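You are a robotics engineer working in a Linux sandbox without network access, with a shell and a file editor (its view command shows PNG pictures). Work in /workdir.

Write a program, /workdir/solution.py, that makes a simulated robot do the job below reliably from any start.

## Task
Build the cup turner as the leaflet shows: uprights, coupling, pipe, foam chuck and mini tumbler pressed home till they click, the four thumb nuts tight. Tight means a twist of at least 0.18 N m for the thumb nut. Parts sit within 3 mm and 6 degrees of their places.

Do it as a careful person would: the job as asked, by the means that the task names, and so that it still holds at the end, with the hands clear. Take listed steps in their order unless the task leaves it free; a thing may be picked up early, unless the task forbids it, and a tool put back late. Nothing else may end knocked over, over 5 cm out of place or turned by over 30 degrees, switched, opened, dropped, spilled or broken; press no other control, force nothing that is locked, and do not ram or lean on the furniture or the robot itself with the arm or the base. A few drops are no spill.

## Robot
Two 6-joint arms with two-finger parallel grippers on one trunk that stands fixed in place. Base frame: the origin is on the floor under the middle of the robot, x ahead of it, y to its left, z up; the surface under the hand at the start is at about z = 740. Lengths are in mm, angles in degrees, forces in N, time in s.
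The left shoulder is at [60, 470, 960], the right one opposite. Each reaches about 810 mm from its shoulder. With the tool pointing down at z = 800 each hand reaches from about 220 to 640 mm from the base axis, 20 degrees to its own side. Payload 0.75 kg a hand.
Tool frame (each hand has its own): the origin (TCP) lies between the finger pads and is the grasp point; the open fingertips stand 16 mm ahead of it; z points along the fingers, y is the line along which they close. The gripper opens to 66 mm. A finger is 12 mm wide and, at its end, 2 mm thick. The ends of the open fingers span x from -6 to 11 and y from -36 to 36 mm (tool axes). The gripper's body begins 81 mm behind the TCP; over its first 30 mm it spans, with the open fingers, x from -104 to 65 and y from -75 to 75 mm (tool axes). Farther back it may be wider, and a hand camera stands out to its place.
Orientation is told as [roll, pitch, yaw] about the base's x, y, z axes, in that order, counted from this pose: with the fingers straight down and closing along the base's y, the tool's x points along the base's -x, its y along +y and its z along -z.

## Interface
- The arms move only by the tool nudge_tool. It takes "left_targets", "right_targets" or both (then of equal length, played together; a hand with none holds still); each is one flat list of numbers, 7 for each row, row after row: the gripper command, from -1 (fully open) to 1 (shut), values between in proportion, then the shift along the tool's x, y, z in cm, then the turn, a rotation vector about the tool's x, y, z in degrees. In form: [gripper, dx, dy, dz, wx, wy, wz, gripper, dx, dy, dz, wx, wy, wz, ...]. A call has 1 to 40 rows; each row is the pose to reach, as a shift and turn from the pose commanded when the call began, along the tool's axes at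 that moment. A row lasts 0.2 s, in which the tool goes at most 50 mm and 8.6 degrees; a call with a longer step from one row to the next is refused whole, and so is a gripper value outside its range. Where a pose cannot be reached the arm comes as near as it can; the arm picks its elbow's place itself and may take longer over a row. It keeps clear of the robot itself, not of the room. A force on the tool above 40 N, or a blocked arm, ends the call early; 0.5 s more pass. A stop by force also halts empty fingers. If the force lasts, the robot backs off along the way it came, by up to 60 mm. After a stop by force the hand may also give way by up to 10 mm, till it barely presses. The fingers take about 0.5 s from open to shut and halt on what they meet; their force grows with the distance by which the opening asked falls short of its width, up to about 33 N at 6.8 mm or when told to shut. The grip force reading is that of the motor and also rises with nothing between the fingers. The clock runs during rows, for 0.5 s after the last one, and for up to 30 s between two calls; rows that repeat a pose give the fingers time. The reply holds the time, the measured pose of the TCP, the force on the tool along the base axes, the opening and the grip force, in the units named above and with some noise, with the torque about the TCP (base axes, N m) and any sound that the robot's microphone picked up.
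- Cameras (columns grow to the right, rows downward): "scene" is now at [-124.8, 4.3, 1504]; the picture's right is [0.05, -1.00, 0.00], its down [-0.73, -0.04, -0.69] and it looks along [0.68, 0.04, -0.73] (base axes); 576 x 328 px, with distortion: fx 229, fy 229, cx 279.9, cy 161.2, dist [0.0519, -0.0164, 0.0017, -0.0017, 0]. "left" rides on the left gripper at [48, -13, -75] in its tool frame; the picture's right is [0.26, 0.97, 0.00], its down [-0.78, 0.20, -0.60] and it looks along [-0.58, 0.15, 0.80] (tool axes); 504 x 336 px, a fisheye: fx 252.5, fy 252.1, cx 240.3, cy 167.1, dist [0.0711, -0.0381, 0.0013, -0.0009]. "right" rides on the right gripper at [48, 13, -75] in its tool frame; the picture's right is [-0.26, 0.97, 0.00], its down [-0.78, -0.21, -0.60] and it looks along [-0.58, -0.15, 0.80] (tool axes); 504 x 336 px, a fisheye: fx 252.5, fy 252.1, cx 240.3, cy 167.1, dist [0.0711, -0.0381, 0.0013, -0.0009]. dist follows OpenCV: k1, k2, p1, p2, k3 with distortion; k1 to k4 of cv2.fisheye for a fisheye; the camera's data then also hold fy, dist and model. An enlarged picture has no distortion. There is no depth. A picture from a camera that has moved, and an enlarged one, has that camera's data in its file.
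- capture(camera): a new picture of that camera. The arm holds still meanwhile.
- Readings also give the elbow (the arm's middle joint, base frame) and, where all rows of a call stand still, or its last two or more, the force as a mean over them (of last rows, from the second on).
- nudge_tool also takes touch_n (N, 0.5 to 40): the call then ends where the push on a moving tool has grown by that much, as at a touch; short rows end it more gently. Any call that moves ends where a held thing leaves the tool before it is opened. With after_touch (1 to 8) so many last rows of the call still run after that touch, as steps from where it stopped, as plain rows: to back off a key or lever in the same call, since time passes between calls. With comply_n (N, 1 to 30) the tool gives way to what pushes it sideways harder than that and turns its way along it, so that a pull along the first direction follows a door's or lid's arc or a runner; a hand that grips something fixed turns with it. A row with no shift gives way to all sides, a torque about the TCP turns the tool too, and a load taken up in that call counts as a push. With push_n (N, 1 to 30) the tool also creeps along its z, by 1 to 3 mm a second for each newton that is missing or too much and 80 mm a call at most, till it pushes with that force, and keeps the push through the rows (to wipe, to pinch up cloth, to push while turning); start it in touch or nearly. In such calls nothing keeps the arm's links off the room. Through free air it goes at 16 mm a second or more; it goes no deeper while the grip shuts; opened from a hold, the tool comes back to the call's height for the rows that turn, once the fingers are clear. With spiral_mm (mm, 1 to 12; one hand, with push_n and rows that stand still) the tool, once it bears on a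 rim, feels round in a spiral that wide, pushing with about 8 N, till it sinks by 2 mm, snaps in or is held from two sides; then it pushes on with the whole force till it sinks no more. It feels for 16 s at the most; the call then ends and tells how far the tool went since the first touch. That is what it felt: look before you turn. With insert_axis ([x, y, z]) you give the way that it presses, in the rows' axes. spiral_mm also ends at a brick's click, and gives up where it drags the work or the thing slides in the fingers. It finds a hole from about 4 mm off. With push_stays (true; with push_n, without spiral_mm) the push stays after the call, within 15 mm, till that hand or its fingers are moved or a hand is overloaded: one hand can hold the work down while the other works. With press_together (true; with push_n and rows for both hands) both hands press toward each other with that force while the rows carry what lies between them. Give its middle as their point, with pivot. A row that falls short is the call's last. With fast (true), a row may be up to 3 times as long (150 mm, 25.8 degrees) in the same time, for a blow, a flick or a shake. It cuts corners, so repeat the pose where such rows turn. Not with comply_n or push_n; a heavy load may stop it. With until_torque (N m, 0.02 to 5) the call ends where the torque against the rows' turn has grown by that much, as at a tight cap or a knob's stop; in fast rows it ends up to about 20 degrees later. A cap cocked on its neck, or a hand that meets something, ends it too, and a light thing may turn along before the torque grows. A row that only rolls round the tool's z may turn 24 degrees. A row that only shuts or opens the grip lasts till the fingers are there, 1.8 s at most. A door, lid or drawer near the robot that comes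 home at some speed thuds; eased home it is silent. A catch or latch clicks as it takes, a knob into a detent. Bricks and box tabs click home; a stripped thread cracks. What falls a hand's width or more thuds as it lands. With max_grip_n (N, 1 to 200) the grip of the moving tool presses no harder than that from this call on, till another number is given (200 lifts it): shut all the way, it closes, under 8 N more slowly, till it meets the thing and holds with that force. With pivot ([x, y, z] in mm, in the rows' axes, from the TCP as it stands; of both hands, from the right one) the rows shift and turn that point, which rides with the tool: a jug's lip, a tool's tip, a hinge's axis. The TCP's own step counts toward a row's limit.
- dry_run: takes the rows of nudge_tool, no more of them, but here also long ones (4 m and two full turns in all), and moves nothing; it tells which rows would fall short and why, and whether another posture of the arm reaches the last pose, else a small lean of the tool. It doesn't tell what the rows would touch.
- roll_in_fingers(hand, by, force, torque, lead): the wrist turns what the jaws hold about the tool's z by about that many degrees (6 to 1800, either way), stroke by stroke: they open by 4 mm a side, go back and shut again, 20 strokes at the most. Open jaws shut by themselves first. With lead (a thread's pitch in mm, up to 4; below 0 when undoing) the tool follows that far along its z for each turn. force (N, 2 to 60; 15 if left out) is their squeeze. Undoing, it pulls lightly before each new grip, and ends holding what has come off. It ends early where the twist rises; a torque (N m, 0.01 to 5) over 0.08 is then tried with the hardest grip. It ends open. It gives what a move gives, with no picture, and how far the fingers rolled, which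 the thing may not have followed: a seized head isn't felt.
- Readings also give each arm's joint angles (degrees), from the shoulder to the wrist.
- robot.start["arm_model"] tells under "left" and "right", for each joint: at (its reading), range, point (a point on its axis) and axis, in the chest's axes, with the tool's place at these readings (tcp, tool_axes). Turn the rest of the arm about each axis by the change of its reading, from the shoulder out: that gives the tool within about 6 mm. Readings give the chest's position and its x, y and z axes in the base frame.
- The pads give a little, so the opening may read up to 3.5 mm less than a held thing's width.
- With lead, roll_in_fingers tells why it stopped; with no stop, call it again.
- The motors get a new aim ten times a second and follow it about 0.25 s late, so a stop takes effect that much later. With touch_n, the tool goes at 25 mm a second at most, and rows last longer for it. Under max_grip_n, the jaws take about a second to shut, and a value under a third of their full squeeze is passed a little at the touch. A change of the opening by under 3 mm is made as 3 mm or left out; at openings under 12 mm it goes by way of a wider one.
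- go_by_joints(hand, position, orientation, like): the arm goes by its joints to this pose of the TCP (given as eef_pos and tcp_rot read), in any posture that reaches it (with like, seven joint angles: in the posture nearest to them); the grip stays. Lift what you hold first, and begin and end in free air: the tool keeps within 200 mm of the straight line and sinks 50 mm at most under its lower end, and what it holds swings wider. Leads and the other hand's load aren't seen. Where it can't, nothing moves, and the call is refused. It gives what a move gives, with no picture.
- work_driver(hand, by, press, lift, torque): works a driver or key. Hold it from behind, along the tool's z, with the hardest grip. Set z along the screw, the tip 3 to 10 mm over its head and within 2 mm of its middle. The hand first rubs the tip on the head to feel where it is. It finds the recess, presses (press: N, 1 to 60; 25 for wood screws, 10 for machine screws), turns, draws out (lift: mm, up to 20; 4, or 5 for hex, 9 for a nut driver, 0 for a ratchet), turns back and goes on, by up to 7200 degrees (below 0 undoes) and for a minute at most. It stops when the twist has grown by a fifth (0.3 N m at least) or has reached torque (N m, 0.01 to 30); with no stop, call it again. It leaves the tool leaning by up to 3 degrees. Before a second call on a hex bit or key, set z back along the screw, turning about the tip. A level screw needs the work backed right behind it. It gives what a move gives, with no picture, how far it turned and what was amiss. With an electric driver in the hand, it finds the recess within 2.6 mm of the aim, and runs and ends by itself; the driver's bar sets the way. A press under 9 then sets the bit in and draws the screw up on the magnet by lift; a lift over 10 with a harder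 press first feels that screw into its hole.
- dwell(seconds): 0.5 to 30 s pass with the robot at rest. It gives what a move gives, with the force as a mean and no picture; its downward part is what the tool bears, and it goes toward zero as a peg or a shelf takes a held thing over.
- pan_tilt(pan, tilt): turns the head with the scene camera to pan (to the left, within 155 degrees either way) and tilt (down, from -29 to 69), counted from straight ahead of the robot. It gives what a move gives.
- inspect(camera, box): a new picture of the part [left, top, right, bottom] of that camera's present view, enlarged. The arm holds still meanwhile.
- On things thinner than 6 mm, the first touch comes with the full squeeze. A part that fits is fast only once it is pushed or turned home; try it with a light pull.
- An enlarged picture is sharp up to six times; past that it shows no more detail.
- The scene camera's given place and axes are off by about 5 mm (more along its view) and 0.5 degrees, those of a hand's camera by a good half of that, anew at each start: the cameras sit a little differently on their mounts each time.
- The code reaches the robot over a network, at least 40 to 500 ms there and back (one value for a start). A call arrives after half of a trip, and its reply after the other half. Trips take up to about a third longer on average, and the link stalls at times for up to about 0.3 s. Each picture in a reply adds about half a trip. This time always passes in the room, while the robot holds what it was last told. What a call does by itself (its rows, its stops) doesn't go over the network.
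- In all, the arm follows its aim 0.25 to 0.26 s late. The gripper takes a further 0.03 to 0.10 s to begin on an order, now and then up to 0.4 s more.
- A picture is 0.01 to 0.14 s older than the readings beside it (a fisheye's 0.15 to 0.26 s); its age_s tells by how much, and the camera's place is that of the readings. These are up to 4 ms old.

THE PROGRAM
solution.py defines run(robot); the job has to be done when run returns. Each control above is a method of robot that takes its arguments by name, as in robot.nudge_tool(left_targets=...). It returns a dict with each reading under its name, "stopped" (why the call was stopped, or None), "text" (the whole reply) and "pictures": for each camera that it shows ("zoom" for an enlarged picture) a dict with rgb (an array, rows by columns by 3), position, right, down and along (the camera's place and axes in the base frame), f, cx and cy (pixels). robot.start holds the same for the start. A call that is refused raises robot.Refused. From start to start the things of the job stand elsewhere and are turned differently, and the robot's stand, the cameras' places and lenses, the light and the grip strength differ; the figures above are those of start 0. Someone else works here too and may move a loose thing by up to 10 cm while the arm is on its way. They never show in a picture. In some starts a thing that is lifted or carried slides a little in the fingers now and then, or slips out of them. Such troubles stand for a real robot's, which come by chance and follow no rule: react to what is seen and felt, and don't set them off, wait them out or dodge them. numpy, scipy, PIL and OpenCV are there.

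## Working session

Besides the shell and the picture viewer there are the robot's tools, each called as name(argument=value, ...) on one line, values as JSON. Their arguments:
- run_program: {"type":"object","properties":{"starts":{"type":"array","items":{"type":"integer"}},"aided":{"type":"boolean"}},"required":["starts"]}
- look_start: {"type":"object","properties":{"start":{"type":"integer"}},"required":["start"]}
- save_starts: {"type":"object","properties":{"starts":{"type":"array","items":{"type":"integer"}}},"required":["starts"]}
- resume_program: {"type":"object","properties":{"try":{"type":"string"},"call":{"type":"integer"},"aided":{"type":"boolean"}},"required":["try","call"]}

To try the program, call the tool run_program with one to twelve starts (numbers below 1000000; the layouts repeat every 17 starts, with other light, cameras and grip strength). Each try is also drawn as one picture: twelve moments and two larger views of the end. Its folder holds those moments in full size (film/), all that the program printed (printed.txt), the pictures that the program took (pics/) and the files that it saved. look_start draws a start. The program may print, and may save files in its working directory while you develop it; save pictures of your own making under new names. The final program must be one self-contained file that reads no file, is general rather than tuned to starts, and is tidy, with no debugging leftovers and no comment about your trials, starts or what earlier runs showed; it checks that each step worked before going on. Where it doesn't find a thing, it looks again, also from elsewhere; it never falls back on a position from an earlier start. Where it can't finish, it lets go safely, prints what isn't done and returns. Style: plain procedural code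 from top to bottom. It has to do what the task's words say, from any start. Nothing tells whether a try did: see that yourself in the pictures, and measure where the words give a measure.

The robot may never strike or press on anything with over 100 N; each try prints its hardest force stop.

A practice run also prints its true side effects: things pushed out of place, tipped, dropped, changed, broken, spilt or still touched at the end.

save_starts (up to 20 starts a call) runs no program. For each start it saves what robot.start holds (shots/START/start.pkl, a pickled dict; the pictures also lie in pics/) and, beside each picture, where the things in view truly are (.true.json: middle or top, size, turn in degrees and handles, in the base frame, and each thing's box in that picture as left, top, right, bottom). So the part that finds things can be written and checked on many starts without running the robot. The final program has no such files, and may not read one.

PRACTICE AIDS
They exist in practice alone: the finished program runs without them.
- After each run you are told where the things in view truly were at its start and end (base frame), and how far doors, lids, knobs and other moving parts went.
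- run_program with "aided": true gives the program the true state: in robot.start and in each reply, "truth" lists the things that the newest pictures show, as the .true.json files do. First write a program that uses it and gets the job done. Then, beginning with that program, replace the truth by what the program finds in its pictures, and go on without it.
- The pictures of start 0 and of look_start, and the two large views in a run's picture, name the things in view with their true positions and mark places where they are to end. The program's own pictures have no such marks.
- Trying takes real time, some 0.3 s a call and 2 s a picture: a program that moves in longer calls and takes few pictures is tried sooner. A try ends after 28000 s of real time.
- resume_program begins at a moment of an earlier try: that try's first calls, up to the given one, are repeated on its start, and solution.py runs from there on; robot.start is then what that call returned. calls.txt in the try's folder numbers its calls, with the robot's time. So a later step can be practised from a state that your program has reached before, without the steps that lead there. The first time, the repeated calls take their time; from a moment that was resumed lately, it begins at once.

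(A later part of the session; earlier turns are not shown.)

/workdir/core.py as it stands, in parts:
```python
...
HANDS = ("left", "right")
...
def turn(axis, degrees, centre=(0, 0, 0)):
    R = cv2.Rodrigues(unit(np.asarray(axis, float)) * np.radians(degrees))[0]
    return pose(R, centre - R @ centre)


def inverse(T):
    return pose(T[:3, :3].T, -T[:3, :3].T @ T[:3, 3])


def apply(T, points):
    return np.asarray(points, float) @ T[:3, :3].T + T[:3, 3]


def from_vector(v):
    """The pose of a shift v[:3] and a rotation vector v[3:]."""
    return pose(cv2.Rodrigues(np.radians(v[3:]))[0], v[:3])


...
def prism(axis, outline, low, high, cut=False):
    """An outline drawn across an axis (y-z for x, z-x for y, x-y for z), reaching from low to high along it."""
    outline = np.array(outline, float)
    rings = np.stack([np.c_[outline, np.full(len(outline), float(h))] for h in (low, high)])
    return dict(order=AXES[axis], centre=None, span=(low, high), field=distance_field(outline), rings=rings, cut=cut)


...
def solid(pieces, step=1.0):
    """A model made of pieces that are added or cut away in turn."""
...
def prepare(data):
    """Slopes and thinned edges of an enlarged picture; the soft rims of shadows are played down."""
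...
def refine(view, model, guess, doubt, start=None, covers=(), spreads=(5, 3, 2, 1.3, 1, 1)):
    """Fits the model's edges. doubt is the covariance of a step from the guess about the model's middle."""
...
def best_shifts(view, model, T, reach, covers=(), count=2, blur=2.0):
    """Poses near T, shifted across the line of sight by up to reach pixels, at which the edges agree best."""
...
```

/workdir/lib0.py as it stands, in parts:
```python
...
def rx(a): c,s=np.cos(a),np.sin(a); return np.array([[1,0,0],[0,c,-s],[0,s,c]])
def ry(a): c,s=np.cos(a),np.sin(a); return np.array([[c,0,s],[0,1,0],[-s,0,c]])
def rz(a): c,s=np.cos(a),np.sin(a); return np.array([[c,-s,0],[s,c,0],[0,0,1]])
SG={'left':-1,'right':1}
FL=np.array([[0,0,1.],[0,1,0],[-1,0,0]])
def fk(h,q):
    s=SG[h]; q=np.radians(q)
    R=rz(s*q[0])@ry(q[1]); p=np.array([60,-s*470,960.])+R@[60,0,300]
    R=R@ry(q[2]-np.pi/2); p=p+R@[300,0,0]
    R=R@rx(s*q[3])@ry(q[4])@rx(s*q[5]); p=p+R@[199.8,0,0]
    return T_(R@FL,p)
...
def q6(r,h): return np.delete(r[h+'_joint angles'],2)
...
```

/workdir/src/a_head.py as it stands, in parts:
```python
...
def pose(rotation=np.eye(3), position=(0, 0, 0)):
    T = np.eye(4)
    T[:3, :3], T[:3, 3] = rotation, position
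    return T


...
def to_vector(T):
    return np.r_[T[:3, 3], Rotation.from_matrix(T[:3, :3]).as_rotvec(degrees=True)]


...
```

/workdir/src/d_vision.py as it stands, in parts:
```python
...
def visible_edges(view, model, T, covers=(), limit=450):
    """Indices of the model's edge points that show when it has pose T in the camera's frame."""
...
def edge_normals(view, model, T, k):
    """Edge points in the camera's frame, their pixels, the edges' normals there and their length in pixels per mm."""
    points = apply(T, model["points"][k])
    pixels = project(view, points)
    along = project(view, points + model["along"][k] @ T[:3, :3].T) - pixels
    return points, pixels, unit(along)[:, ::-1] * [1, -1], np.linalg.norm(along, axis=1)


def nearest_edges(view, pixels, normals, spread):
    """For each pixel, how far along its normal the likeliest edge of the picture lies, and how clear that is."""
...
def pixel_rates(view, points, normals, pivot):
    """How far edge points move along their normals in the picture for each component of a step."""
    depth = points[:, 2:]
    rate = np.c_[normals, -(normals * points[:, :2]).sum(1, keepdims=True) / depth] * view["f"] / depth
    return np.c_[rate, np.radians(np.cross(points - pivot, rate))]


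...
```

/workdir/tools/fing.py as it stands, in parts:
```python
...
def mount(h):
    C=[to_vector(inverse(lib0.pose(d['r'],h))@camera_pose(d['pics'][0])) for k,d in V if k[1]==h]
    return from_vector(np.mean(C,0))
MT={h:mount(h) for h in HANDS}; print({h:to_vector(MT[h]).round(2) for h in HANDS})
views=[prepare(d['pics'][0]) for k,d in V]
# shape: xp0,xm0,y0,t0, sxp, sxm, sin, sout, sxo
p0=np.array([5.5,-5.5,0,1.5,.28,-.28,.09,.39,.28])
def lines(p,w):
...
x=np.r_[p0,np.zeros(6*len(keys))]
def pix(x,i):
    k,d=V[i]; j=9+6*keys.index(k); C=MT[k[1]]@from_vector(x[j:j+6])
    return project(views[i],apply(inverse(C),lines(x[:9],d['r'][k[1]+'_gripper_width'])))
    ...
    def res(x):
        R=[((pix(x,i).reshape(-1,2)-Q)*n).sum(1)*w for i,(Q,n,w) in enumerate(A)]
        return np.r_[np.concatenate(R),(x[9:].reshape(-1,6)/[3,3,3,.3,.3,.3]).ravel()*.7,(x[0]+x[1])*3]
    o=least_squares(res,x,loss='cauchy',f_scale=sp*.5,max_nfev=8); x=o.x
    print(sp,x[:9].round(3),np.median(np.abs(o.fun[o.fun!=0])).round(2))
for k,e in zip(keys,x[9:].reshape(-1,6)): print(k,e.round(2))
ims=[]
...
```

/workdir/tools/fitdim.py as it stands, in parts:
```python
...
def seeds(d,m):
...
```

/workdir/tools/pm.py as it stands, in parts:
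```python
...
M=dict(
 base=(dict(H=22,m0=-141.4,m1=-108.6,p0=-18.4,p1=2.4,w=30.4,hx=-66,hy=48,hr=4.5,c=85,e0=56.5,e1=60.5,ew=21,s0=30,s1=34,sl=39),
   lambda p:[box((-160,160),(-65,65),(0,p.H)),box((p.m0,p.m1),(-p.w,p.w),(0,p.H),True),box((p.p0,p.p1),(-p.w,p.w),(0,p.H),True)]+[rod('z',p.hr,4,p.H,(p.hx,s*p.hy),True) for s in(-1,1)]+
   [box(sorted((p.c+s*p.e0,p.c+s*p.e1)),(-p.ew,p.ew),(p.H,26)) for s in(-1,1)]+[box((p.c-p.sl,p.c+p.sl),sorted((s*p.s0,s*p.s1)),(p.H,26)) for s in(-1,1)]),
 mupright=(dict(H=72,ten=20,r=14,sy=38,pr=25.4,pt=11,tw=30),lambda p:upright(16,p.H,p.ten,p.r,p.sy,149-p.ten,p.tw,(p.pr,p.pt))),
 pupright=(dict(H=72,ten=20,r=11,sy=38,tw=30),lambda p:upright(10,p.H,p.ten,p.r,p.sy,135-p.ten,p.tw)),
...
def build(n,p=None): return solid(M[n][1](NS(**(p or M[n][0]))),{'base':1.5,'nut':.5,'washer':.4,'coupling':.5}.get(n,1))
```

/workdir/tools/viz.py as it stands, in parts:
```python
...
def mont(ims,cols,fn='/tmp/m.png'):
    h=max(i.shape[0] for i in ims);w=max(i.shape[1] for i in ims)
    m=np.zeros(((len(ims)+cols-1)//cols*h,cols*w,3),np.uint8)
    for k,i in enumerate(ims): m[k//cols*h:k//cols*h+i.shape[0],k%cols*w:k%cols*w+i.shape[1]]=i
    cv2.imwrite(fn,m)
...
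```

View /tmp/m.png

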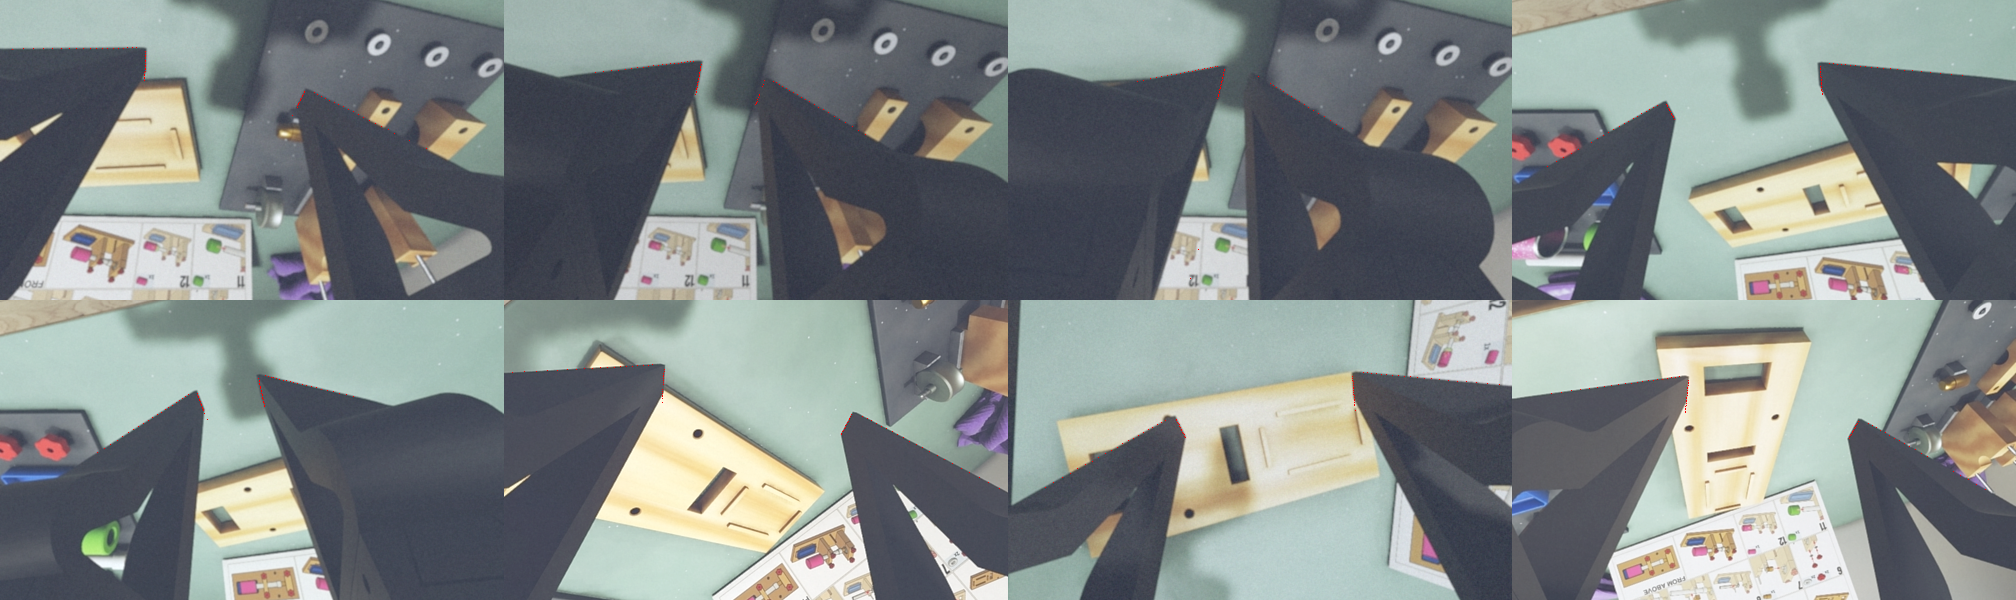

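```bash
cd /workdir; export OMP_NUM_THREADS=1; python - <<'E'
s=open('tools/fing.py').read()
s=s.replace("if k[1]==h]","if k==h]").replace("lib0.pose(d['r'],h))@camera","lib0.pose(d['r'],h[1]))@camera").replace("MT={h:mount(h) for h in HANDS}; print({h:to_vector(MT[h]).round(2) for h in HANDS})","MT={h:mount(h) for h in keys}").replace("C=MT[k[1]]","C=MT[k]")
s=s.replace("(x[0]+x[1])*3]","(x[0]+x[1])*3,(x[:9]-p0)/[1,1,1,1,.05,.05,.05,.05,.05]*.3,(x[4]+x[5])*20]").replace("[5.5,-5.5,0,1.5,.28,-.28,.09,.39,.28]","[5,-5,0,2.3,.33,-.33,.1,.41,.21]")
s=s.replace("print(k,e.round(2))","print(k,e.round(2),to_vector(MT[k]).round(1))").replace("loss='cauchy',f_scale=sp*.5","loss='soft_l1',f_scale=sp*.5")
open('tools/fing.py','w').write(s)
E
python tools/fing.py
```

```text
9 [ 5.885 -3.869  0.491  2.559  0.352 -0.378  0.12   0.387  0.213] 0.84
7 [ 3.925 -5.498  0.176  2.878  0.362 -0.365  0.106  0.391  0.219] 0.16
5 [ 4.747 -4.662  0.097  2.619  0.364 -0.367  0.102  0.416  0.208] 0.08
3 [ 4.768 -4.691  0.105  2.446  0.359 -0.361  0.099  0.419  0.209] 0.07
2 [ 4.763 -4.696  0.103  2.439  0.358 -0.361  0.099  0.421  0.208] 0.07
1.5 [ 4.761 -4.7    0.103  2.431  0.359 -0.361  0.099  0.421  0.208] 0.08
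1 [ 4.757 -4.708  0.103  2.419  0.359 -0.361  0.099  0.421  0.208] 0.07
1 [ 4.757 -4.707  0.103  2.421  0.359 -0.361  0.099  0.421  0.208] 0.07
('1', 'left') [-1.    2.2   5.38  0.03  0.06  0.04] [ 47.5 -12.8 -74.2 -31.2 -24.   72.4]
('1', 'right') [ 0.05  2.16 -0.08  0.26 -0.4  -0.18] [ 48.   12.9 -74.5 -25.7 -33.4 100.8]
('3', 'left') [-4.18  1.01 -4.44 -0.16  0.14 -0.06] [ 48.  -12.5 -74.1 -31.2 -24.   72.4]
('3', 'right') [ 0.41 -0.08  2.   -0.15 -0.37  0.24] [ 48.2  12.9 -74.4 -25.7 -33.4 100.8]
('4', 'left') [ 2.37  6.79  6.08  0.03 -0.04  0.15] [ 48.9 -13.4 -74.1 -31.2 -24.   72.4]
('4', 'right') [0.53 1.68 1.39 0.29 0.07 0.15] [ 47.8  13.1 -73.9 -25.7 -33.4 100.8]
('6', 'left') [ 1.2   1.62  4.03 -0.11  0.21  0.12] [ 48.4 -13.2 -74.1 -31.1 -24.   72.4]
('6', 'right') [-1.51  2.11  2.67 -0.22 -0.12  0.13] [ 48.   12.8 -74.2 -25.7 -33.4 100.8]
('9', 'left') [-1.84  0.57 -0.41 -0.33  0.34  0.13] [ 48.1 -13.2 -74.5 -31.1 -24.   72.4]
('9', 'right') [ 0.22  3.84  5.08 -0.32 -0.1  -0.18] [ 48.2  12.6 -74.3 -25.6 -33.3 100.8]
```

View /tmp/m.png

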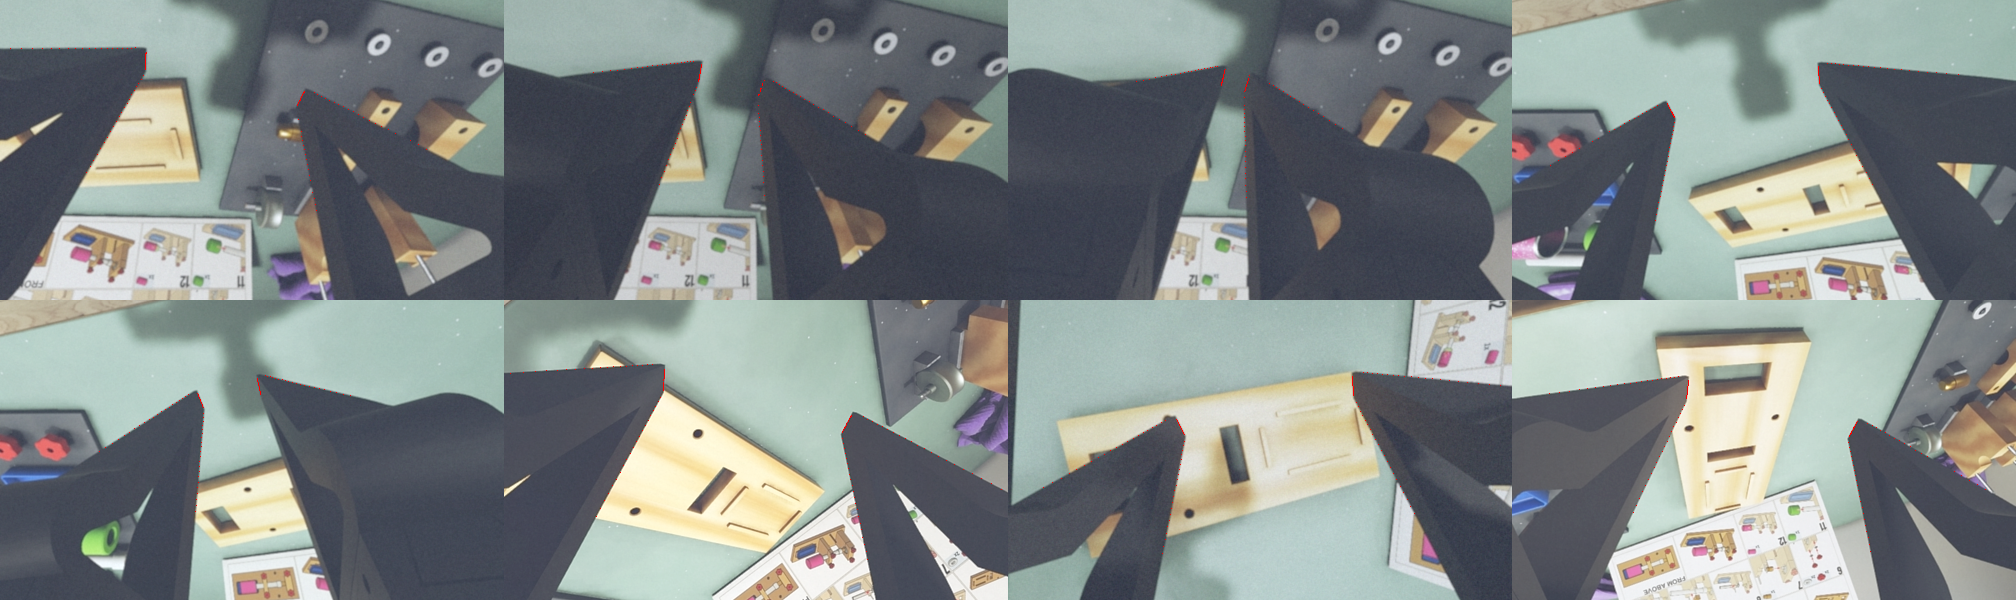

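```bash
cd /workdir; export OMP_NUM_THREADS=1
cat > tools/kin2.py <<'E'
from fitdim import *
import lib0,core
M['base'][0].update(H=21.5,m0=-141.4,m1=-108.6,p0=-18.4,p1=2.5,w=30.35,hx=-65.5,hy=48,hr=4.3,c=85,e0=56.8,e1=61.8,ew=21.6,s0=30,s1=35,sl=39.6)
m=build('base'); out=[]
cover=solid([prism('x',[(33,18),(38,18),(62,-45),(62,-70),(37,-70)],-22,28),prism('x',[(-33,18),(-38,18),(-62,-45),(-62,-70),(-37,-70)],-22,28)],3)
for s in (1,3,6,9):
    for i,d in enumerate(pickle.load(open(f'runs/010_start{s}/data.pkl','rb'))):
        v=prepare(d['pics'][0]); W=seeds(d,m)[0]; T=inverse(v['camera'])@W; tool=lib0.pose(d['r'],d['h']); cov=[(cover,inverse(v['camera'])@tool)]
        C=[]
        for a in(-4,0,4): C+=best_shifts(v,m,turn(Z,a)@T,45,cov,blur=3.)
        C.sort(key=lambda c:-c[0])
        F=[refine(v,m,T,np.diag([20,20,20,4,4,4])**2.,b,cov,(6,5,4,3,2,1.5,1,1,1)) for a,b in C[:4]]
        if not F: continue
        f=max(F,key=lambda f:f['score'])
        out.append(dict(s=s,i=i,h=d['h'],q=lib0.q6(d['r'],d['h']),T=tool,cam=v['camera'],W=W,f=f,mid=m['middle'],cmd=d['cmd'],r={k:v for k,v in d['r'].items() if k not in('pictures','truth')}))
    print(s,np.round([o['f']['score'] for o in out if o['s']==s],2))
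pickle.dump(out,open('/tmp/kin2.pkl','wb'))
E
time python tools/kin2.py
cat > tools/kin3.py <<'E'
import sys; sys.path[:0]=['/workdir','/workdir/tools']
from core import *
import lib0,pickle
from lib0 import rx,ry,rz,FL
from scipy.optimize import least_squares
np.set_printoptions(suppress=True,linewidth=170,precision=2)
O=[o for o in pickle.load(open('/tmp/kin2.pkl','rb')) if o['f']['score']>.45]
def chain(h,q):
    s=lib0.SG[h]; q=np.radians(q); A=[];P=[]
    p=np.array([60,-s*470,960.]); R=rz(s*q[0]); A+=[s*Z,R[:,1]]; P+=[p,p]; R=R@ry(q[1]); p=p+R@[60,0,300]; A+=[R[:,1]];P+=[p]
    R=R@ry(q[2]-np.pi/2); p=p+R@[300,0,0]; A+=[s*R[:,0]]; R=R@rx(s*q[3]); A+=[R[:,1]]; R=R@ry(q[4]); A+=[s*R[:,0]]; P+=[p]*3
    return np.array(A),np.array(P)
def torques(h,q):
    A,P=chain(h,q); T=lib0.fk(h,q)
    ms=[(.8,P[1]+.7*(P[2]-P[1]),2),(.32,P[2]+.35*(P[3]-P[2]),3),(.41,P[2]+.85*(P[3]-P[2]),4),(.115,apply(T,[0,0,-155]),5),(.85,apply(T,[-20,0,-110]),6)]
    return np.array([sum(A[j]@np.cross(c-P[j],[0,0,-9.81e-3*m]) for m,c,k in ms if j<k) for j in range(6)])
for o in O:
    o['tau']=torques(o['h'],o['q']); o['mount']=inverse(o['T'])@o['cam']; o['L']=np.linalg.cholesky(np.linalg.inv(o['f']['doubt']+np.diag([.3,.3,.3,.05,.05,.05])**2)).T
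    o['fix']=o['T']@inverse(lib0.fk(o['h'],o['q']))
if __name__=='__main__':
 for s in (1,3,6,9):
  for h in HANDS:
    G=[o for o in O if o['s']==s and o['h']==h]
    def err(x,o,full):
        dq=x[:6]+(x[16:22]*o['tau']+x[22:28]*np.tanh(o['tau']/.03) if full else 0)
        C=o['fix']@lib0.fk(h,o['q']+dq)@o['mount']@from_vector(x[6:12])
        W=o['W']@from_vector(np.r_[x[12:15],0,0,x[15]])
        T=inverse(C)@W; F=o['f']['pose']
        return np.r_[apply(T,o['mid'])-apply(F,o['mid']),to_vector(T@inverse(F))[3:]]
    for full in (0,1):
        pr=np.r_[[3]*6,3,3,3,.3,.3,.3,.4,.4,.4,.3,[1]*12]
        r=least_squares(lambda x:np.r_[np.concatenate([o['L']@err(x,o,full) for o in G]),x/pr],np.zeros(28),loss='soft_l1',max_nfev=12)
        E=np.array([err(r.x,o,full) for o in G]); print(s,h,len(G),'med',np.median(np.abs(E),0),'off',r.x[:6],'cam',r.x[6:12])
    print('   comp',r.x[16:22],'play',r.x[22:28],'base',r.x[12:16])
E
time python tools/kin3.py
```

```text
1 [0.77 0.84 0.78 0.7  0.68 0.78 0.78 0.76 0.75 0.82 0.83 0.81 0.74 0.82
 0.72 0.75 0.74 0.7  0.76 0.72 0.73 0.85 0.7  0.8  0.78 0.71 0.82 0.77
 0.79 0.82 0.7  0.82 0.77 0.68 0.73 0.74 0.61 0.65 0.57 0.69 0.55 0.58
 0.6  0.49 0.67 0.56 0.63 0.67 0.55 0.66 0.55 0.53 0.6  0.59 0.36 0.58
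 0.66 0.6  0.71 0.54 0.68 0.61 0.74 0.6  0.55 0.58 0.51 0.6  0.51 0.4
 0.54 0.59]
3 [0.71 0.67 0.75 0.72 0.75 0.67 0.7  0.67 0.72 0.71 0.73 0.75 0.69 0.69
 0.74 0.72 0.72 0.74 0.65 0.65 0.76 0.73 0.72 0.77 0.69 0.69 0.71 0.66
 0.66 0.72 0.69 0.73 0.77 0.67 0.68 0.74 0.6  0.7  0.7  0.69 0.6  0.69
 0.69 0.68 0.71 0.66 0.63 0.75 0.71 0.64 0.7  0.63 0.72 0.65 0.7  0.63
 0.63 0.69 0.7  0.77 0.68 0.7  0.68 0.66 0.64 0.56 0.73 0.67 0.6  0.64
 0.62 0.67]
6 [0.61 0.66 0.75 0.73 0.6  0.74 0.65 0.75 0.67 0.74 0.79 0.74 0.7  0.76
 0.75 0.66 0.67 0.71 0.59 0.67 0.74 0.71 0.71 0.77 0.77 0.78 0.73 0.77
 0.72 0.8  0.69 0.78 0.76 0.79 0.66 0.78 0.71 0.78 0.68 0.71 0.74 0.79
 0.67 0.69 0.8  0.85 0.81 0.78 0.75 0.84 0.69 0.7  0.75 0.68 0.67 0.72
 0.69 0.72 0.69 0.72 0.78 0.73 0.71 0.68 0.73 0.75 0.68 0.77 0.76 0.8
 0.64 0.81]
9 [0.68 0.61 0.57 0.67 0.46 0.58 0.56 0.52 0.57 0.69 0.64 0.59 0.43 0.6
 0.51 0.65 0.7  0.59 0.58 0.52 0.59 0.63 0.57 0.65 0.61 0.47 0.57 0.56
 0.5  0.6  0.6  0.55 0.71 0.62 0.41 0.56 0.52 0.66 0.7  0.58 0.59 0.68
 0.66 0.66 0.66 0.6  0.56 0.58 0.65 0.61 0.68 0.53 0.59 0.64 0.71 0.57
 0.63 0.57 0.7  0.59 0.63 0.64 0.6  0.64 0.53 0.6  0.7  0.6  0.61 0.68
 0.62 0.56]
1 left 36 med [0.23 0.26 0.57 0.2  0.17 0.13] off [-0.08  0.03 -0.24 -0.58  1.6   1.75] cam [-0.36  1.71  3.78  0.31  0.2  -0.63]
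1 left 36 med [0.22 0.34 0.55 0.22 0.16 0.12] off [-0.1   0.17 -0.15 -0.62  1.83  2.05] cam [ 0.    1.22  4.01  0.25 -0.01 -0.4 ]
   comp [-0.   -0.   -0.12  0.07  0.33  0.15] play [-0.    0.09 -0.06  0.02  0.05  0.12] base [-0.63  1.88 -0.18  0.04]
1 right 34 med [0.4  0.34 0.95 0.37 0.4  0.14] off [ 1.12  0.33 -0.95 -3.19  1.43 -2.29] cam [-0.44  0.47  0.25  0.4   0.74 -1.59]
1 right 34 med [0.3  0.63 0.72 0.36 0.33 0.13] off [ 1.2   0.36 -0.38 -3.32  1.67 -2.51] cam [-0.76  0.6   0.19  0.32  0.69 -1.47]
   comp [-0.   -0.02 -0.14  0.05  0.45  0.01] play [-0.    0.35 -0.36  0.02  0.02  0.12] base [-0.33 -0.29 -0.22 -0.61]
3 left 36 med [0.56 0.4  0.72 0.29 0.32 0.13] off [ 0.84 -0.5  -0.08 -1.91  0.79  1.56] cam [-0.4  -0.17 -0.78  0.22  0.4  -1.01]
3 left 36 med [0.14 0.12 0.53 0.22 0.18 0.14] off [ 0.81  0.19 -0.34 -1.96  1.09  3.33] cam [-2.4   0.12 -5.17  0.1  -0.09 -0.06]
   comp [-0.    0.01 -0.09 -0.02  0.3   0.07] play [-0.    0.02 -0.04  0.01  0.    0.03] base [-0.59  0.35 -0.43 -0.02]
3 right 36 med [0.31 0.37 0.68 0.43 0.27 0.2 ] off [ 0.52  0.48 -0.17 -0.92 -1.13 -2.45] cam [ 0.13 -2.68 -0.13 -0.23 -0.27 -0.24]
3 right 36 med [0.34 0.54 0.71 0.34 0.33 0.21] off [ 0.6  -0.06  0.03 -1.09 -0.63 -0.85] cam [ 0.1  -0.25 -0.14  0.11  0.43 -0.81]
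   comp [ 0.    0.03 -0.01 -0.08 -0.15  0.  ] play [ 0.   -0.06  0.03  0.05 -0.19  0.11] base [ 0.05  0.06  0.02 -0.39]
6 left 36 med [0.24 0.2  1.12 0.31 0.2  0.12] off [-0.01  0.18 -0.19  0.85 -0.9   1.7 ] cam [ 1.7  -0.87  1.69 -0.21  0.1   0.04]
6 left 36 med [0.28 0.23 1.24 0.32 0.21 0.14] off [-0.02 -0.08 -0.12  0.84 -0.91  1.72] cam [ 1.85 -0.49  0.76 -0.19  0.08  0.03]
   comp [ 0.    0.02  0.02 -0.1  -0.3   0.36] play [ 0.   -0.01 -0.01 -0.01  0.02 -0.02] base [-0.18  2.32 -0.11 -0.56]
6 right 36 med [0.12 0.12 0.39 0.16 0.21 0.11] off [ 0.29 -0.04 -0.13 -0.7   0.46  2.34] cam [-2.66  0.29  1.39 -0.06  0.11  0.01]
6 right 36 med [0.12 0.1  0.38 0.14 0.2  0.09] off [ 0.28  0.07 -0.11 -0.69  0.49  2.18] cam [-2.61  0.4   0.95 -0.08  0.03  0.13]
   comp [ 0.   -0.   -0.02 -0.29 -0.14  0.18] play [-0.    0.01 -0.01  0.02  0.01  0.04] base [ 0.76  0.14 -0.18 -0.3 ]
9 left 34 med [0.24 0.24 0.63 0.28 0.4  0.15] off [-0.49 -0.15 -0.42  1.2   1.39  4.21] cam [-1.31 -0.02 -2.96 -0.02  0.06  0.13]
9 left 34 med [0.26 0.26 0.63 0.37 0.3  0.16] off [-0.54 -0.05 -0.33  1.16  1.3   2.25] cam [-0.66  0.06 -0.4   0.13  0.82 -1.12]
   comp [-0.   -0.03  0.06  0.09  0.49  0.03] play [ 0.   -0.05 -0.32  0.04 -0.04 -0.01] base [-0.26  0.13 -0.25 -0.39]
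9 right 36 med [0.4  0.38 1.73 0.65 0.51 0.19] off [-0.63  0.07 -0.41  2.96 -0.53 -2.5 ] cam [-0.4   1.51  0.96 -0.27 -0.02 -0.05]
9 right 36 med [0.41 0.39 1.87 0.65 0.5  0.19] off [-0.67 -0.62  0.29  2.93 -0.41 -2.16] cam [-0.53  1.89 -0.28 -0.29  0.15 -0.3 ]
   comp [ 0.    0.06 -0.1   0.07 -0.32 -0.12] play [ 0.   -0.06  0.03 -0.02 -0.03 -0.04] base [ 0.11  0.47 -0.44 -0.19]
real	0m52.956s
user	0m52.951s
sys	0m0.440s

real	0m27.255s
user	0m27.205s
sys	0m0.032s
```

```bash
cd /workdir; export OMP_NUM_THREADS=1; cat > tools/kin4.py <<'E'
from kin3 import *
from pm import M,build
M['base'][0].update(H=21.5,m0=-141.4,m1=-108.6,p0=-18.4,p1=2.5,w=30.35,hx=-65.5,hy=48,hr=4.3,c=85,e0=56.8,e1=61.8,ew=21.6,s0=30,s1=35,sl=39.6)
m=build('base')
cover=solid([prism('x',[(33,18),(38,18),(62,-45),(62,-70),(37,-70)],-22,28),prism('x',[(-33,18),(-38,18),(-62,-45),(-62,-70),(-37,-70)],-22,28)],3)
ALL=[]
for s in (1,3,6,9):
  D=pickle.load(open(f'runs/010_start{s}/data.pkl','rb'))
  for h in HANDS:
    G=[o for o in O if o['s']==s and o['h']==h]
    for o in G:
        v=prepare(D[o['i']]['pics'][0]); T=o['f']['pose']; k=visible_edges(v,m,T,[(cover,inverse(o['mount']))])
        P,px,n,L=edge_normals(v,m,T,k); g,c=nearest_edges(v,px,n,1.5); ok=c>.6
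        o['e']=(m['points'][k][ok],(px+g[:,None]*n)[ok],n[ok]); o['v']=dict(f=v['f'],centre=v['centre']); o['k']=k[ok]
    def res(x,o,lens):
        dq=x[:6]+x[16:22]*o['tau']
        C=o['fix']@lib0.fk(h,o['q']+dq)@o['mount']@from_vector(x[6:12]); W=o['W']@from_vector(np.r_[x[12:15],0,0,x[15]])
        P=apply(inverse(C)@W,o['e'][0]); u=P[:,:2]/P[:,2:]
        if lens: u=u*(1+x[22]/100+x[23]/100*(u**2).sum(1,keepdims=True))+x[24:26]/100
        return ((u*o['v']['f']+o['v']['centre']-o['e'][1])*o['e'][2]).sum(1)
    for lens in (0,1):
        pr=np.r_[[3]*6,3,3,3,.3,.3,.3,.4,.4,.4,.3,[.3]*6,2,2,2,2]
        r=least_squares(lambda x:np.r_[np.concatenate([res(x,o,lens) for o in G])*.3,x/pr],np.zeros(26),loss='soft_l1',f_scale=.15,max_nfev=15)
        E=np.concatenate([res(r.x,o,lens) for o in G]); print(s,h,'med %.3f'%np.median(np.abs(E)),'off',r.x[:6],'cam',r.x[6:12],'comp',r.x[17:21],'lens',r.x[22:])
    ALL+=[(o['k'],res(r.x,o,1),o,r.x) for o in G]
pickle.dump(ALL,open('/tmp/kin4.pkl','wb'))
E
time python tools/kin4.py
```

```text
1 left med 0.294 off [-0.14  0.55 -0.54 -0.61  1.66  2.31] cam [-0.17  0.66  4.75  0.23 -0.09 -0.11] comp [-0.02 -0.02  0.26  0.24] lens [0. 0. 0. 0.]
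1 left med 0.288 off [-0.17  0.45 -0.48 -0.62  1.66  2.16] cam [-0.55  0.78  3.07  0.17 -0.2  -0.22] comp [-0.01 -0.03  0.19  0.23] lens [ 0.62 -0.15 -0.45  0.11]
1 right med 0.380 off [ 1.41  0.85 -1.11 -3.42  1.39 -4.53] cam [-1.33  0.18 -1.71  0.37 -0.1  -0.21] comp [-0.01  0.06  0.23  0.12] lens [0. 0. 0. 0.]
1 right med 0.381 off [ 1.34  0.45 -0.85 -3.42  1.41 -4.63] cam [-1.17  0.41 -4.1   0.26 -0.17 -0.11] comp [0.   0.02 0.21 0.12] lens [0.83 0.13 0.01 0.25]
3 left med 0.348 off [ 0.85  0.3  -0.4  -2.02  1.16  3.35] cam [-2.21 -0.41 -6.29 -0.04 -0.11  0.08] comp [ 0.01 -0.09 -0.    0.14] lens [0. 0. 0. 0.]
3 left med 0.350 off [ 0.87  0.24 -0.4  -2.02  1.16  3.17] cam [-2.45 -0.51 -7.    0.01 -0.11 -0.05] comp [ 0.01 -0.09 -0.02  0.12] lens [ 0.35 -0.29 -0.23 -0.15]
3 right med 0.472 off [ 0.42  0.37 -0.11 -0.83 -1.07 -2.02] cam [ 0.01 -2.27 -1.08 -0.25 -0.08 -0.51] comp [ 0.   -0.   -0.27 -0.49] lens [0. 0. 0. 0.]
3 right med 0.463 off [ 0.41  0.34 -0.18 -0.83 -1.09 -2.22] cam [ 0.14 -2.79  0.03 -0.02 -0.12 -0.37] comp [-0.    0.03 -0.16 -0.5 ] lens [-0.14 -0.4   0.11 -0.58]
6 left med 0.335 off [ 0.01  0.19 -0.15  0.85 -0.92  1.69] cam [ 1.82 -0.46  1.18 -0.16  0.09  0.03] comp [ 0.01 -0.01 -0.17 -0.16] lens [0. 0. 0. 0.]
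6 left med 0.333 off [ 0.01  0.03 -0.04  0.85 -0.91  1.73] cam [ 1.95 -0.44 -0.37 -0.25  0.13  0.06] comp [ 0.02 -0.03 -0.23 -0.19] lens [ 0.56 -0.49  0.13  0.12]
6 right med 0.273 off [ 0.3   0.13 -0.21 -0.72  0.43  2.31] cam [-2.45  0.37  1.16 -0.05  0.06  0.05] comp [-0.   -0.   -0.1   0.01] lens [0. 0. 0. 0.]
6 right med 0.271 off [ 0.3   0.02 -0.11 -0.72  0.45  2.39] cam [-2.66  0.4   0.02 -0.12  0.03 -0.01] comp [ 0.   -0.02 -0.13 -0.03] lens [ 0.46 -0.21 -0.19  0.11]
9 left med 0.415 off [-0.46  0.27 -0.62  1.14  1.37  4.37] cam [-1.5  -1.11 -1.82 -0.14  0.02  0.37] comp [-0.02  0.01  0.16  0.25] lens [0. 0. 0. 0.]
9 left med 0.417 off [-0.47  0.34 -0.72  1.14  1.36  4.03] cam [-1.94 -1.66 -2.08 -0.07  0.11  0.12] comp [-0.02  0.03  0.23  0.32] lens [ 0.28  0.05 -0.24 -0.25]
9 right med 0.584 off [-0.71  0.47 -0.65  2.92 -0.6  -2.24] cam [-1.07  1.21  2.43 -0.24  0.23 -0.23] comp [-0.    0.01  0.05 -0.01] lens [0. 0. 0. 0.]
9 right med 0.594 off [-0.62  0.39 -0.52  2.92 -0.6  -3.18] cam [-0.28  1.14 -0.36 -0.24 -0.37  0.52] comp [ 0.   -0.01  0.07  0.01] lens [ 0.71  1.02 -0.07 -0.01]
real	0m37.310s
user	0m37.435s
sys	0m0.372s
```

```bash
cd /workdir; export OMP_NUM_THREADS=1; cat > tools/kin5.py <<'E'
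from kin3 import *
from pm import M,build
M['base'][0].update(H=21.5,m0=-141.4,m1=-108.6,p0=-18.4,p1=2.5,w=30.35,hx=-65.5,hy=48,hr=4.3,c=85,e0=56.8,e1=61.8,ew=21.6,s0=30,s1=35,sl=39.6)
m=build('base'); ALL=pickle.load(open('/tmp/kin4.pkl','rb')); G={}
for k,res,o,x in ALL:
    T=inverse(o['fix']@lib0.fk(o['h'],o['q']+x[:6]+x[16:22]*o['tau'])@o['mount']@from_vector(x[6:12]))@o['W']@from_vector(np.r_[x[12:15],0,0,x[15]])
    J=pixel_rates(o['v'],apply(T,o['e'][0]),o['e'][2],np.zeros(3))[:,:3]@T[:3,:3]
    for kk,r,j in zip(k,res,J):
        a=np.abs(m['along'][kk]); p=m['points'][kk]
        if abs(p[0]+65.5)<6 and abs(abs(p[1])-48)<6: continue
        key=tuple('*' if a[i]>.9 else round(float(p[i]),1) for i in range(3)); G.setdefault(key,[]).append(np.r_[j,-r])
for key in sorted(G,key=str):
    A=np.array(G[key])
    if len(A)<300: continue
    w=np.ones(len(A))
    for _ in range(5):
        d=np.linalg.solve((A[:,:3].T*w)@A[:,:3]+np.eye(3),(A[:,:3].T*w)@A[:,3]); e=A[:,3]-A[:,:3]@d; w=1/(1+(e/.5)**2)
    print(key,len(A),d,'res %.2f'%np.median(np.abs(e)))
E
python tools/kin5.py; python - <<'E'
import pickle,cv2,numpy as np,sys
sys.path[:0]=['/workdir','/workdir/tools']; import viz
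ims=[]
for s,i in((9,40),(9,45),(1,3),(3,50)):
    D=pickle.load(open(f'/workdir/runs/010_start{s}/data.pkl','rb')); ims.append(cv2.resize(D[i]['pics'][0]['rgb'][40:340,:,::-1],None,fx=1.7,fy=1.7,interpolation=cv2.INTER_CUBIC))
viz.mont(ims,2)
E
```

```text
('*', -30.0, 21.5) 1810 [-0.02 -0.31 -0.94] res 0.69
('*', -30.0, 26.0) 2523 [-0.08 -0.46 -0.11] res 0.29
('*', -30.4, 0.0) 537 [-0.   -0.74  0.86] res 0.67
('*', -30.4, 21.5) 2559 [0.12 0.48 0.05] res 0.27
('*', -35.0, 21.5) 1702 [-0.14  0.02 -0.45] res 0.46
('*', -35.0, 26.0) 2918 [-0.04  0.08  1.27] res 0.38
('*', -65.0, 0.0) 6920 [-0.81 -0.47  1.56] res 0.57
('*', -65.0, 21.5) 14654 [ 0.34 -0.08 -0.53] res 0.19
('*', 21.6, 26.0) 336 [ 0.01  0.44 -1.96] res 0.39
('*', 30.0, 21.5) 2709 [-0.    0.32 -0.8 ] res 0.49
('*', 30.0, 26.0) 3408 [-0.06  0.12  0.65] res 0.22
('*', 30.4, 0.0) 918 [-0.02  0.75  1.19] res 0.34
('*', 30.4, 21.5) 2581 [ 0.16 -0.33 -0.63] res 0.23
('*', 35.0, 21.5) 1212 [-0.05 -0.57 -0.92] res 0.59
('*', 35.0, 26.0) 2516 [-0.01 -0.41  0.07] res 0.41
('*', 65.0, 0.0) 3858 [ 0.11 -0.21  0.02] res 0.43
('*', 65.0, 21.5) 14847 [0.68 0.06 0.03] res 0.15
(-108.6, '*', 0.0) 1184 [-0.58  0.22 -0.77] res 0.61
(-108.6, '*', 21.5) 3060 [-0.12  0.47  0.15] res 0.23
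(-141.4, '*', 0.0) 1185 [-0.57 -0.31  0.44] res 0.65
(-141.4, '*', 21.5) 2358 [ 0.29  0.29 -0.42] res 0.24
(-160.0, '*', 0.0) 1454 [ 0.86 -0.31 -5.15] res 0.97
(-160.0, '*', 21.5) 4554 [-0.02  0.61  0.17] res 0.21
(-18.4, '*', 0.0) 898 [-0.75  0.02 -1.05] res 0.58
(-18.4, '*', 21.5) 3674 [ 0.53 -0.25 -0.04] res 0.27
(141.8, '*', 21.5) 1357 [-0.23 -0.23  0.02] res 0.29
(141.8, '*', 26.0) 1483 [ 0.21 -0.02  0.19] res 0.21
(146.8, '*', 21.5) 315 [ 0.11 -0.07 -0.32] res 0.76
(146.8, '*', 26.0) 1355 [-0.68 -0.04 -2.4 ] res 0.44
(160.0, '*', 0.0) 711 [-0.67 -0.1  -2.58] res 1.23
(160.0, '*', 21.5) 3858 [ 0.04 -0.15  0.14] res 0.28
(2.5, '*', 0.0) 1966 [-0.26 -0.15  0.7 ] res 0.31
(2.5, '*', 21.5) 3619 [-0.59  0.71 -0.32] res 0.23
(23.2, '*', 21.5) 1934 [-0.42  0.15  0.12] res 0.35
(23.2, '*', 26.0) 2343 [0.26 0.   0.32] res 0.20
(28.2, '*', 21.5) 713 [-0.05 -0.12 -0.38] res 0.39
(28.2, '*', 26.0) 1871 [ 0.08 -0.18  0.67] res 0.27
(45.4, '*', 21.5) 377 [-0.43 -0.08  0.79] res 0.23
```

View /tmp/m.png

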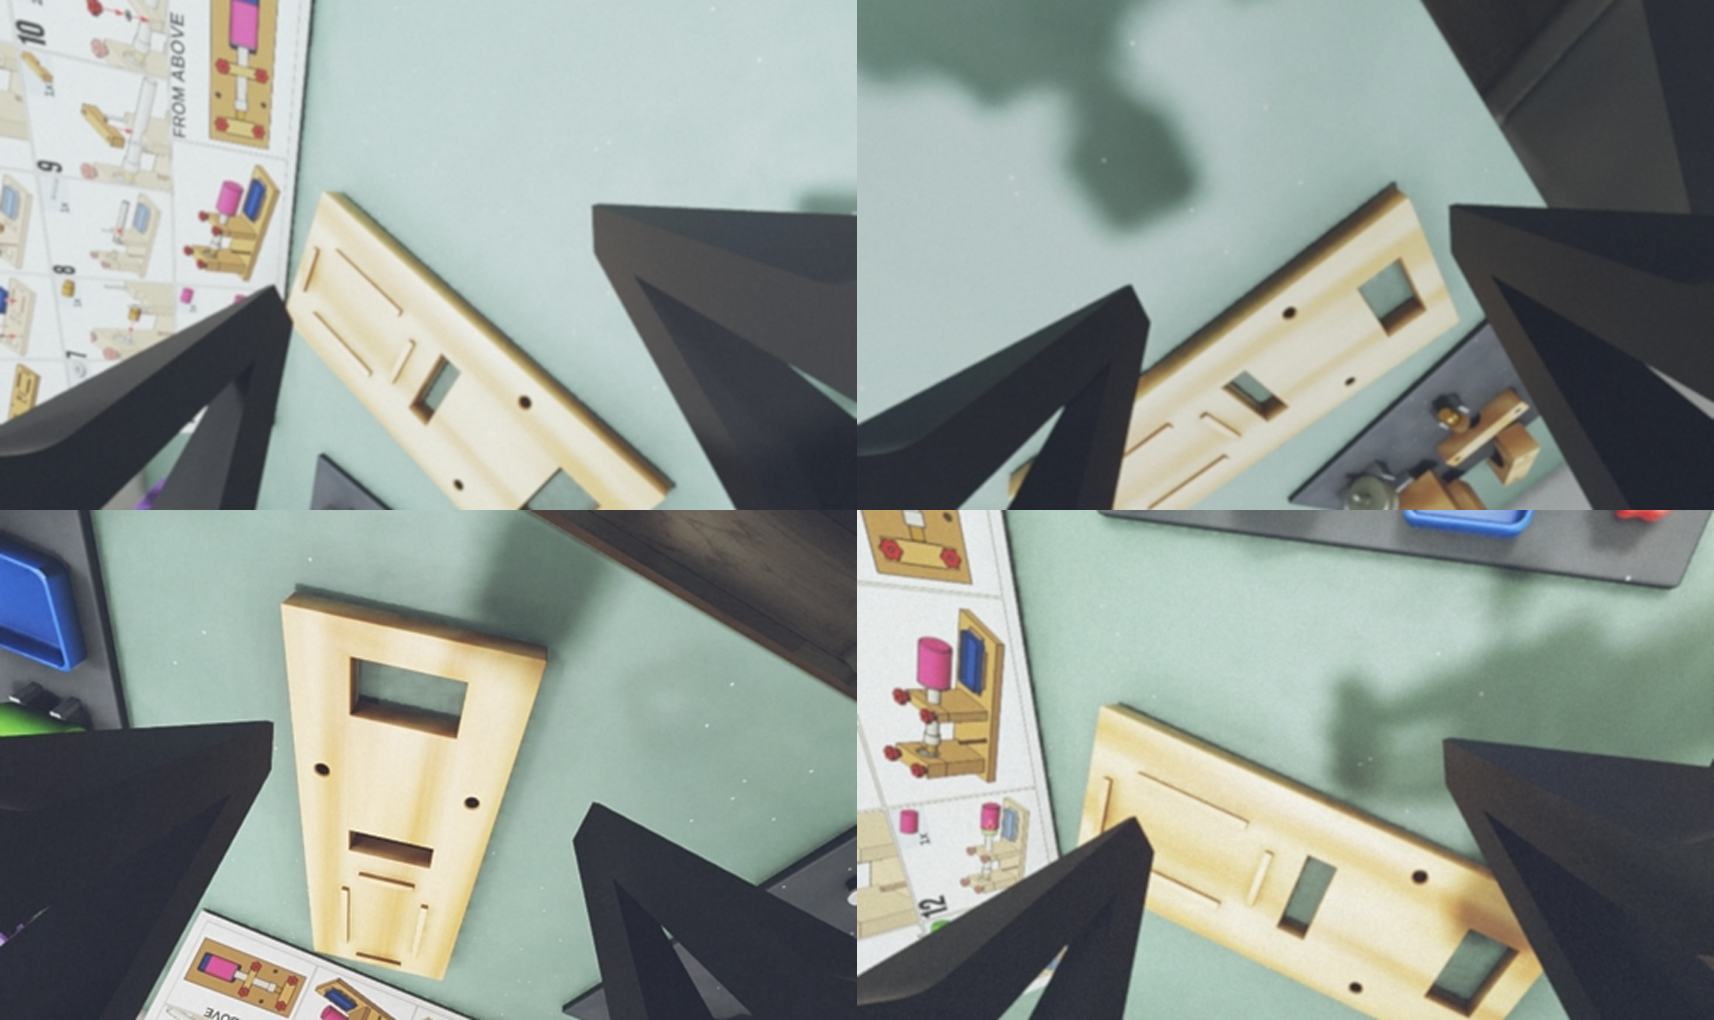

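```bash
cd /workdir
cat runs/007_start1/solution.py; cat tools/dyn.py; export OMP_NUM_THREADS=1; python - <<'E'
import pickle
D=pickle.load(open('/workdir/runs/010_start1/data.pkl','rb')); print(D[3]['r']['text'][:1500])
E
```

```text
import sys; sys.path.insert(0,'/workdir')
from lib0 import *
np.set_printoptions(precision=2,suppress=True,linewidth=200)
def run(robot):
    rng=np.random.default_rng(int(robot.start['left_eef_pos'][0]*10))
    log=[]
    C={}
    def go(P):
        for h in P:
            r=robot.go_by_joints(hand=h,position=P[h][0],orientation=P[h][1]); C[h]=T_(rpy(*P[h][1]),P[h][0])
        log.append(('go',dict(C),r,1)); return r
    def mv(N,n=1,hold=0):
        a={}
        for h in N:
            a[h+'_targets']=[]
            rw=np.array(row(-1,C[h],N[h]))
            for k in list(range(1,n+1))+[n]*hold: a[h+'_targets']+=[-1,*(rw[1:]*k/n)]
            C[h]=N[h]
        r=robot.nudge_tool(**a); log.append(('mv',dict(C),r,n+hold)); return r
    for P in ({'left':([400,180,960],[0,0,0]),'right':([400,-200,930],[0,0,0])},{'left':([330,330,930],[0,0,60]),'right':([430,-50,930],[0,-25,50])}):
        r=go(P)
        for k in range(4): r=robot.dwell(seconds=1); log.append(('dw',dict(C),r,0))
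        Q={h:ik(h,C[h],q6(r,h)) for h in C}
        for dq in [.3]*6+[-.3]*12+[2,.2,.2,0,0,-3,-.2,-.2,0,0,1,1,1]:
            for h in Q: Q[h]=Q[h]+dq*np.array([1,-1,-1,1,-1,1])
            r=mv({h:fk(h,Q[h]) for h in Q},2 if abs(dq)>1 else 1)
        for k in range(12):
            amp=rng.choice([1,3,10,25])
            N={h:T_(C[h][:3,:3],np.array(P[h][0])+rng.uniform(-1,1,3)*amp) for h in C}
            r=mv(N,2)
    pickle.dump(log,open('data.pkl','wb'))
import sys; sys.path.insert(0,'/workdir')
from lib0 import *
try:
    import matplotlib; print('mpl')
except Exception as e: print(e)
def plot(series,fn,W=1800,H=170):
    im=np.full((H*len(series),W,3),255,np.uint8)
    for k,(name,ys) in enumerate(series):
        lo=min(np.min(y) for y in ys);hi=max(np.max(y) for y in ys)+1e-6
        for y,c in zip(ys,[(200,0,0),(0,0,200),(0,150,0),(0,0,0)]):
            P=np.c_[np.linspace(50,W-10,len(y)),k*H+H-8-(np.array(y)-lo)/(hi-lo)*(H-16)].astype(np.int32)
            cv2.polylines(im,[P],False,c,1)
            for p in P: cv2.circle(im,tuple(map(int,p)),2,c,-1)
        z=int(k*H+H-8-(0-lo)/(hi-lo)*(H-16))
        if lo<0<hi: cv2.line(im,(50,z),(W,z),(180,180,180))
        cv2.putText(im,f'{hi:.1f} {name}',(0,k*H+14),0,.45,(0,0,0));cv2.putText(im,f'{lo:.1f}',(0,k*H+H-4),0,.45,(0,0,0))
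        cv2.line(im,(0,k*H),(W,k*H),(0,0,0))
    cv2.imwrite(fn,im)
if __name__=='__main__':
    S=[[] for j in range(6)]
    for f,h in (('007_start1','left'),('007_start18','left'),('007_start1','right')):
        L=pickle.load(open(f'runs/{f}/data.pkl','rb'))
        q=np.array([ik(h,pose(r,h),q6(r,h)) for k,C,r,n in L]); c=np.array([ik(h,C[h],q6(r,h)) for k,C,r,n in L])
        for j in range(6): S[j].append(q[:,j]-c[:,j])
    plot([(f'j{j}',S[j]) for j in range(6)],'/tmp/m.png')
t: 18.6
left_eef_pos: [259.4, 39.2, 926.7]
left_tcp_rot: [-8.0, -13.2, 7.5]
left_force: [-1.4, 5.5, -0.7]
left_mean force: [-1.66, 5.64, -0.73]
left_wrist_torque: [-0.11, 0.02, 0.0]
left_gripper_width: 65.9
left_grip_force: 0.1
left_joint angles: [69.8, 19.2, 0.0, 91.2, -12.7, 59.4, 81.8]
left_elbow: [114.2, 325.0, 1224.1]
right_eef_pos: [221.3, -429.5, 1096.9]
right_tcp_rot: [-0.3, 0.7, 0.1]
right_force: [1.0, 0.2, 0.0]
right_mean force: [1.21, 0.62, 0.22]
right_wrist_torque: [0.04, -0.06, -0.02]
right_gripper_width: 65.9
right_grip_force: 0.1
right_joint angles: [14.2, -35.4, 0.0, 114.3, -0.1, 101.9, 14.1]
right_elbow: [-61.9, -500.9, 1239.1]
chest position: [-0.0, 0.0, 960.0]
chest axes: [[1.0, 0.0, 0.0], [0.0, 1.0, 0.0], [0.0, 0.0, 1.0]]
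head pan, tilt: [-0.1, 49.9]
```

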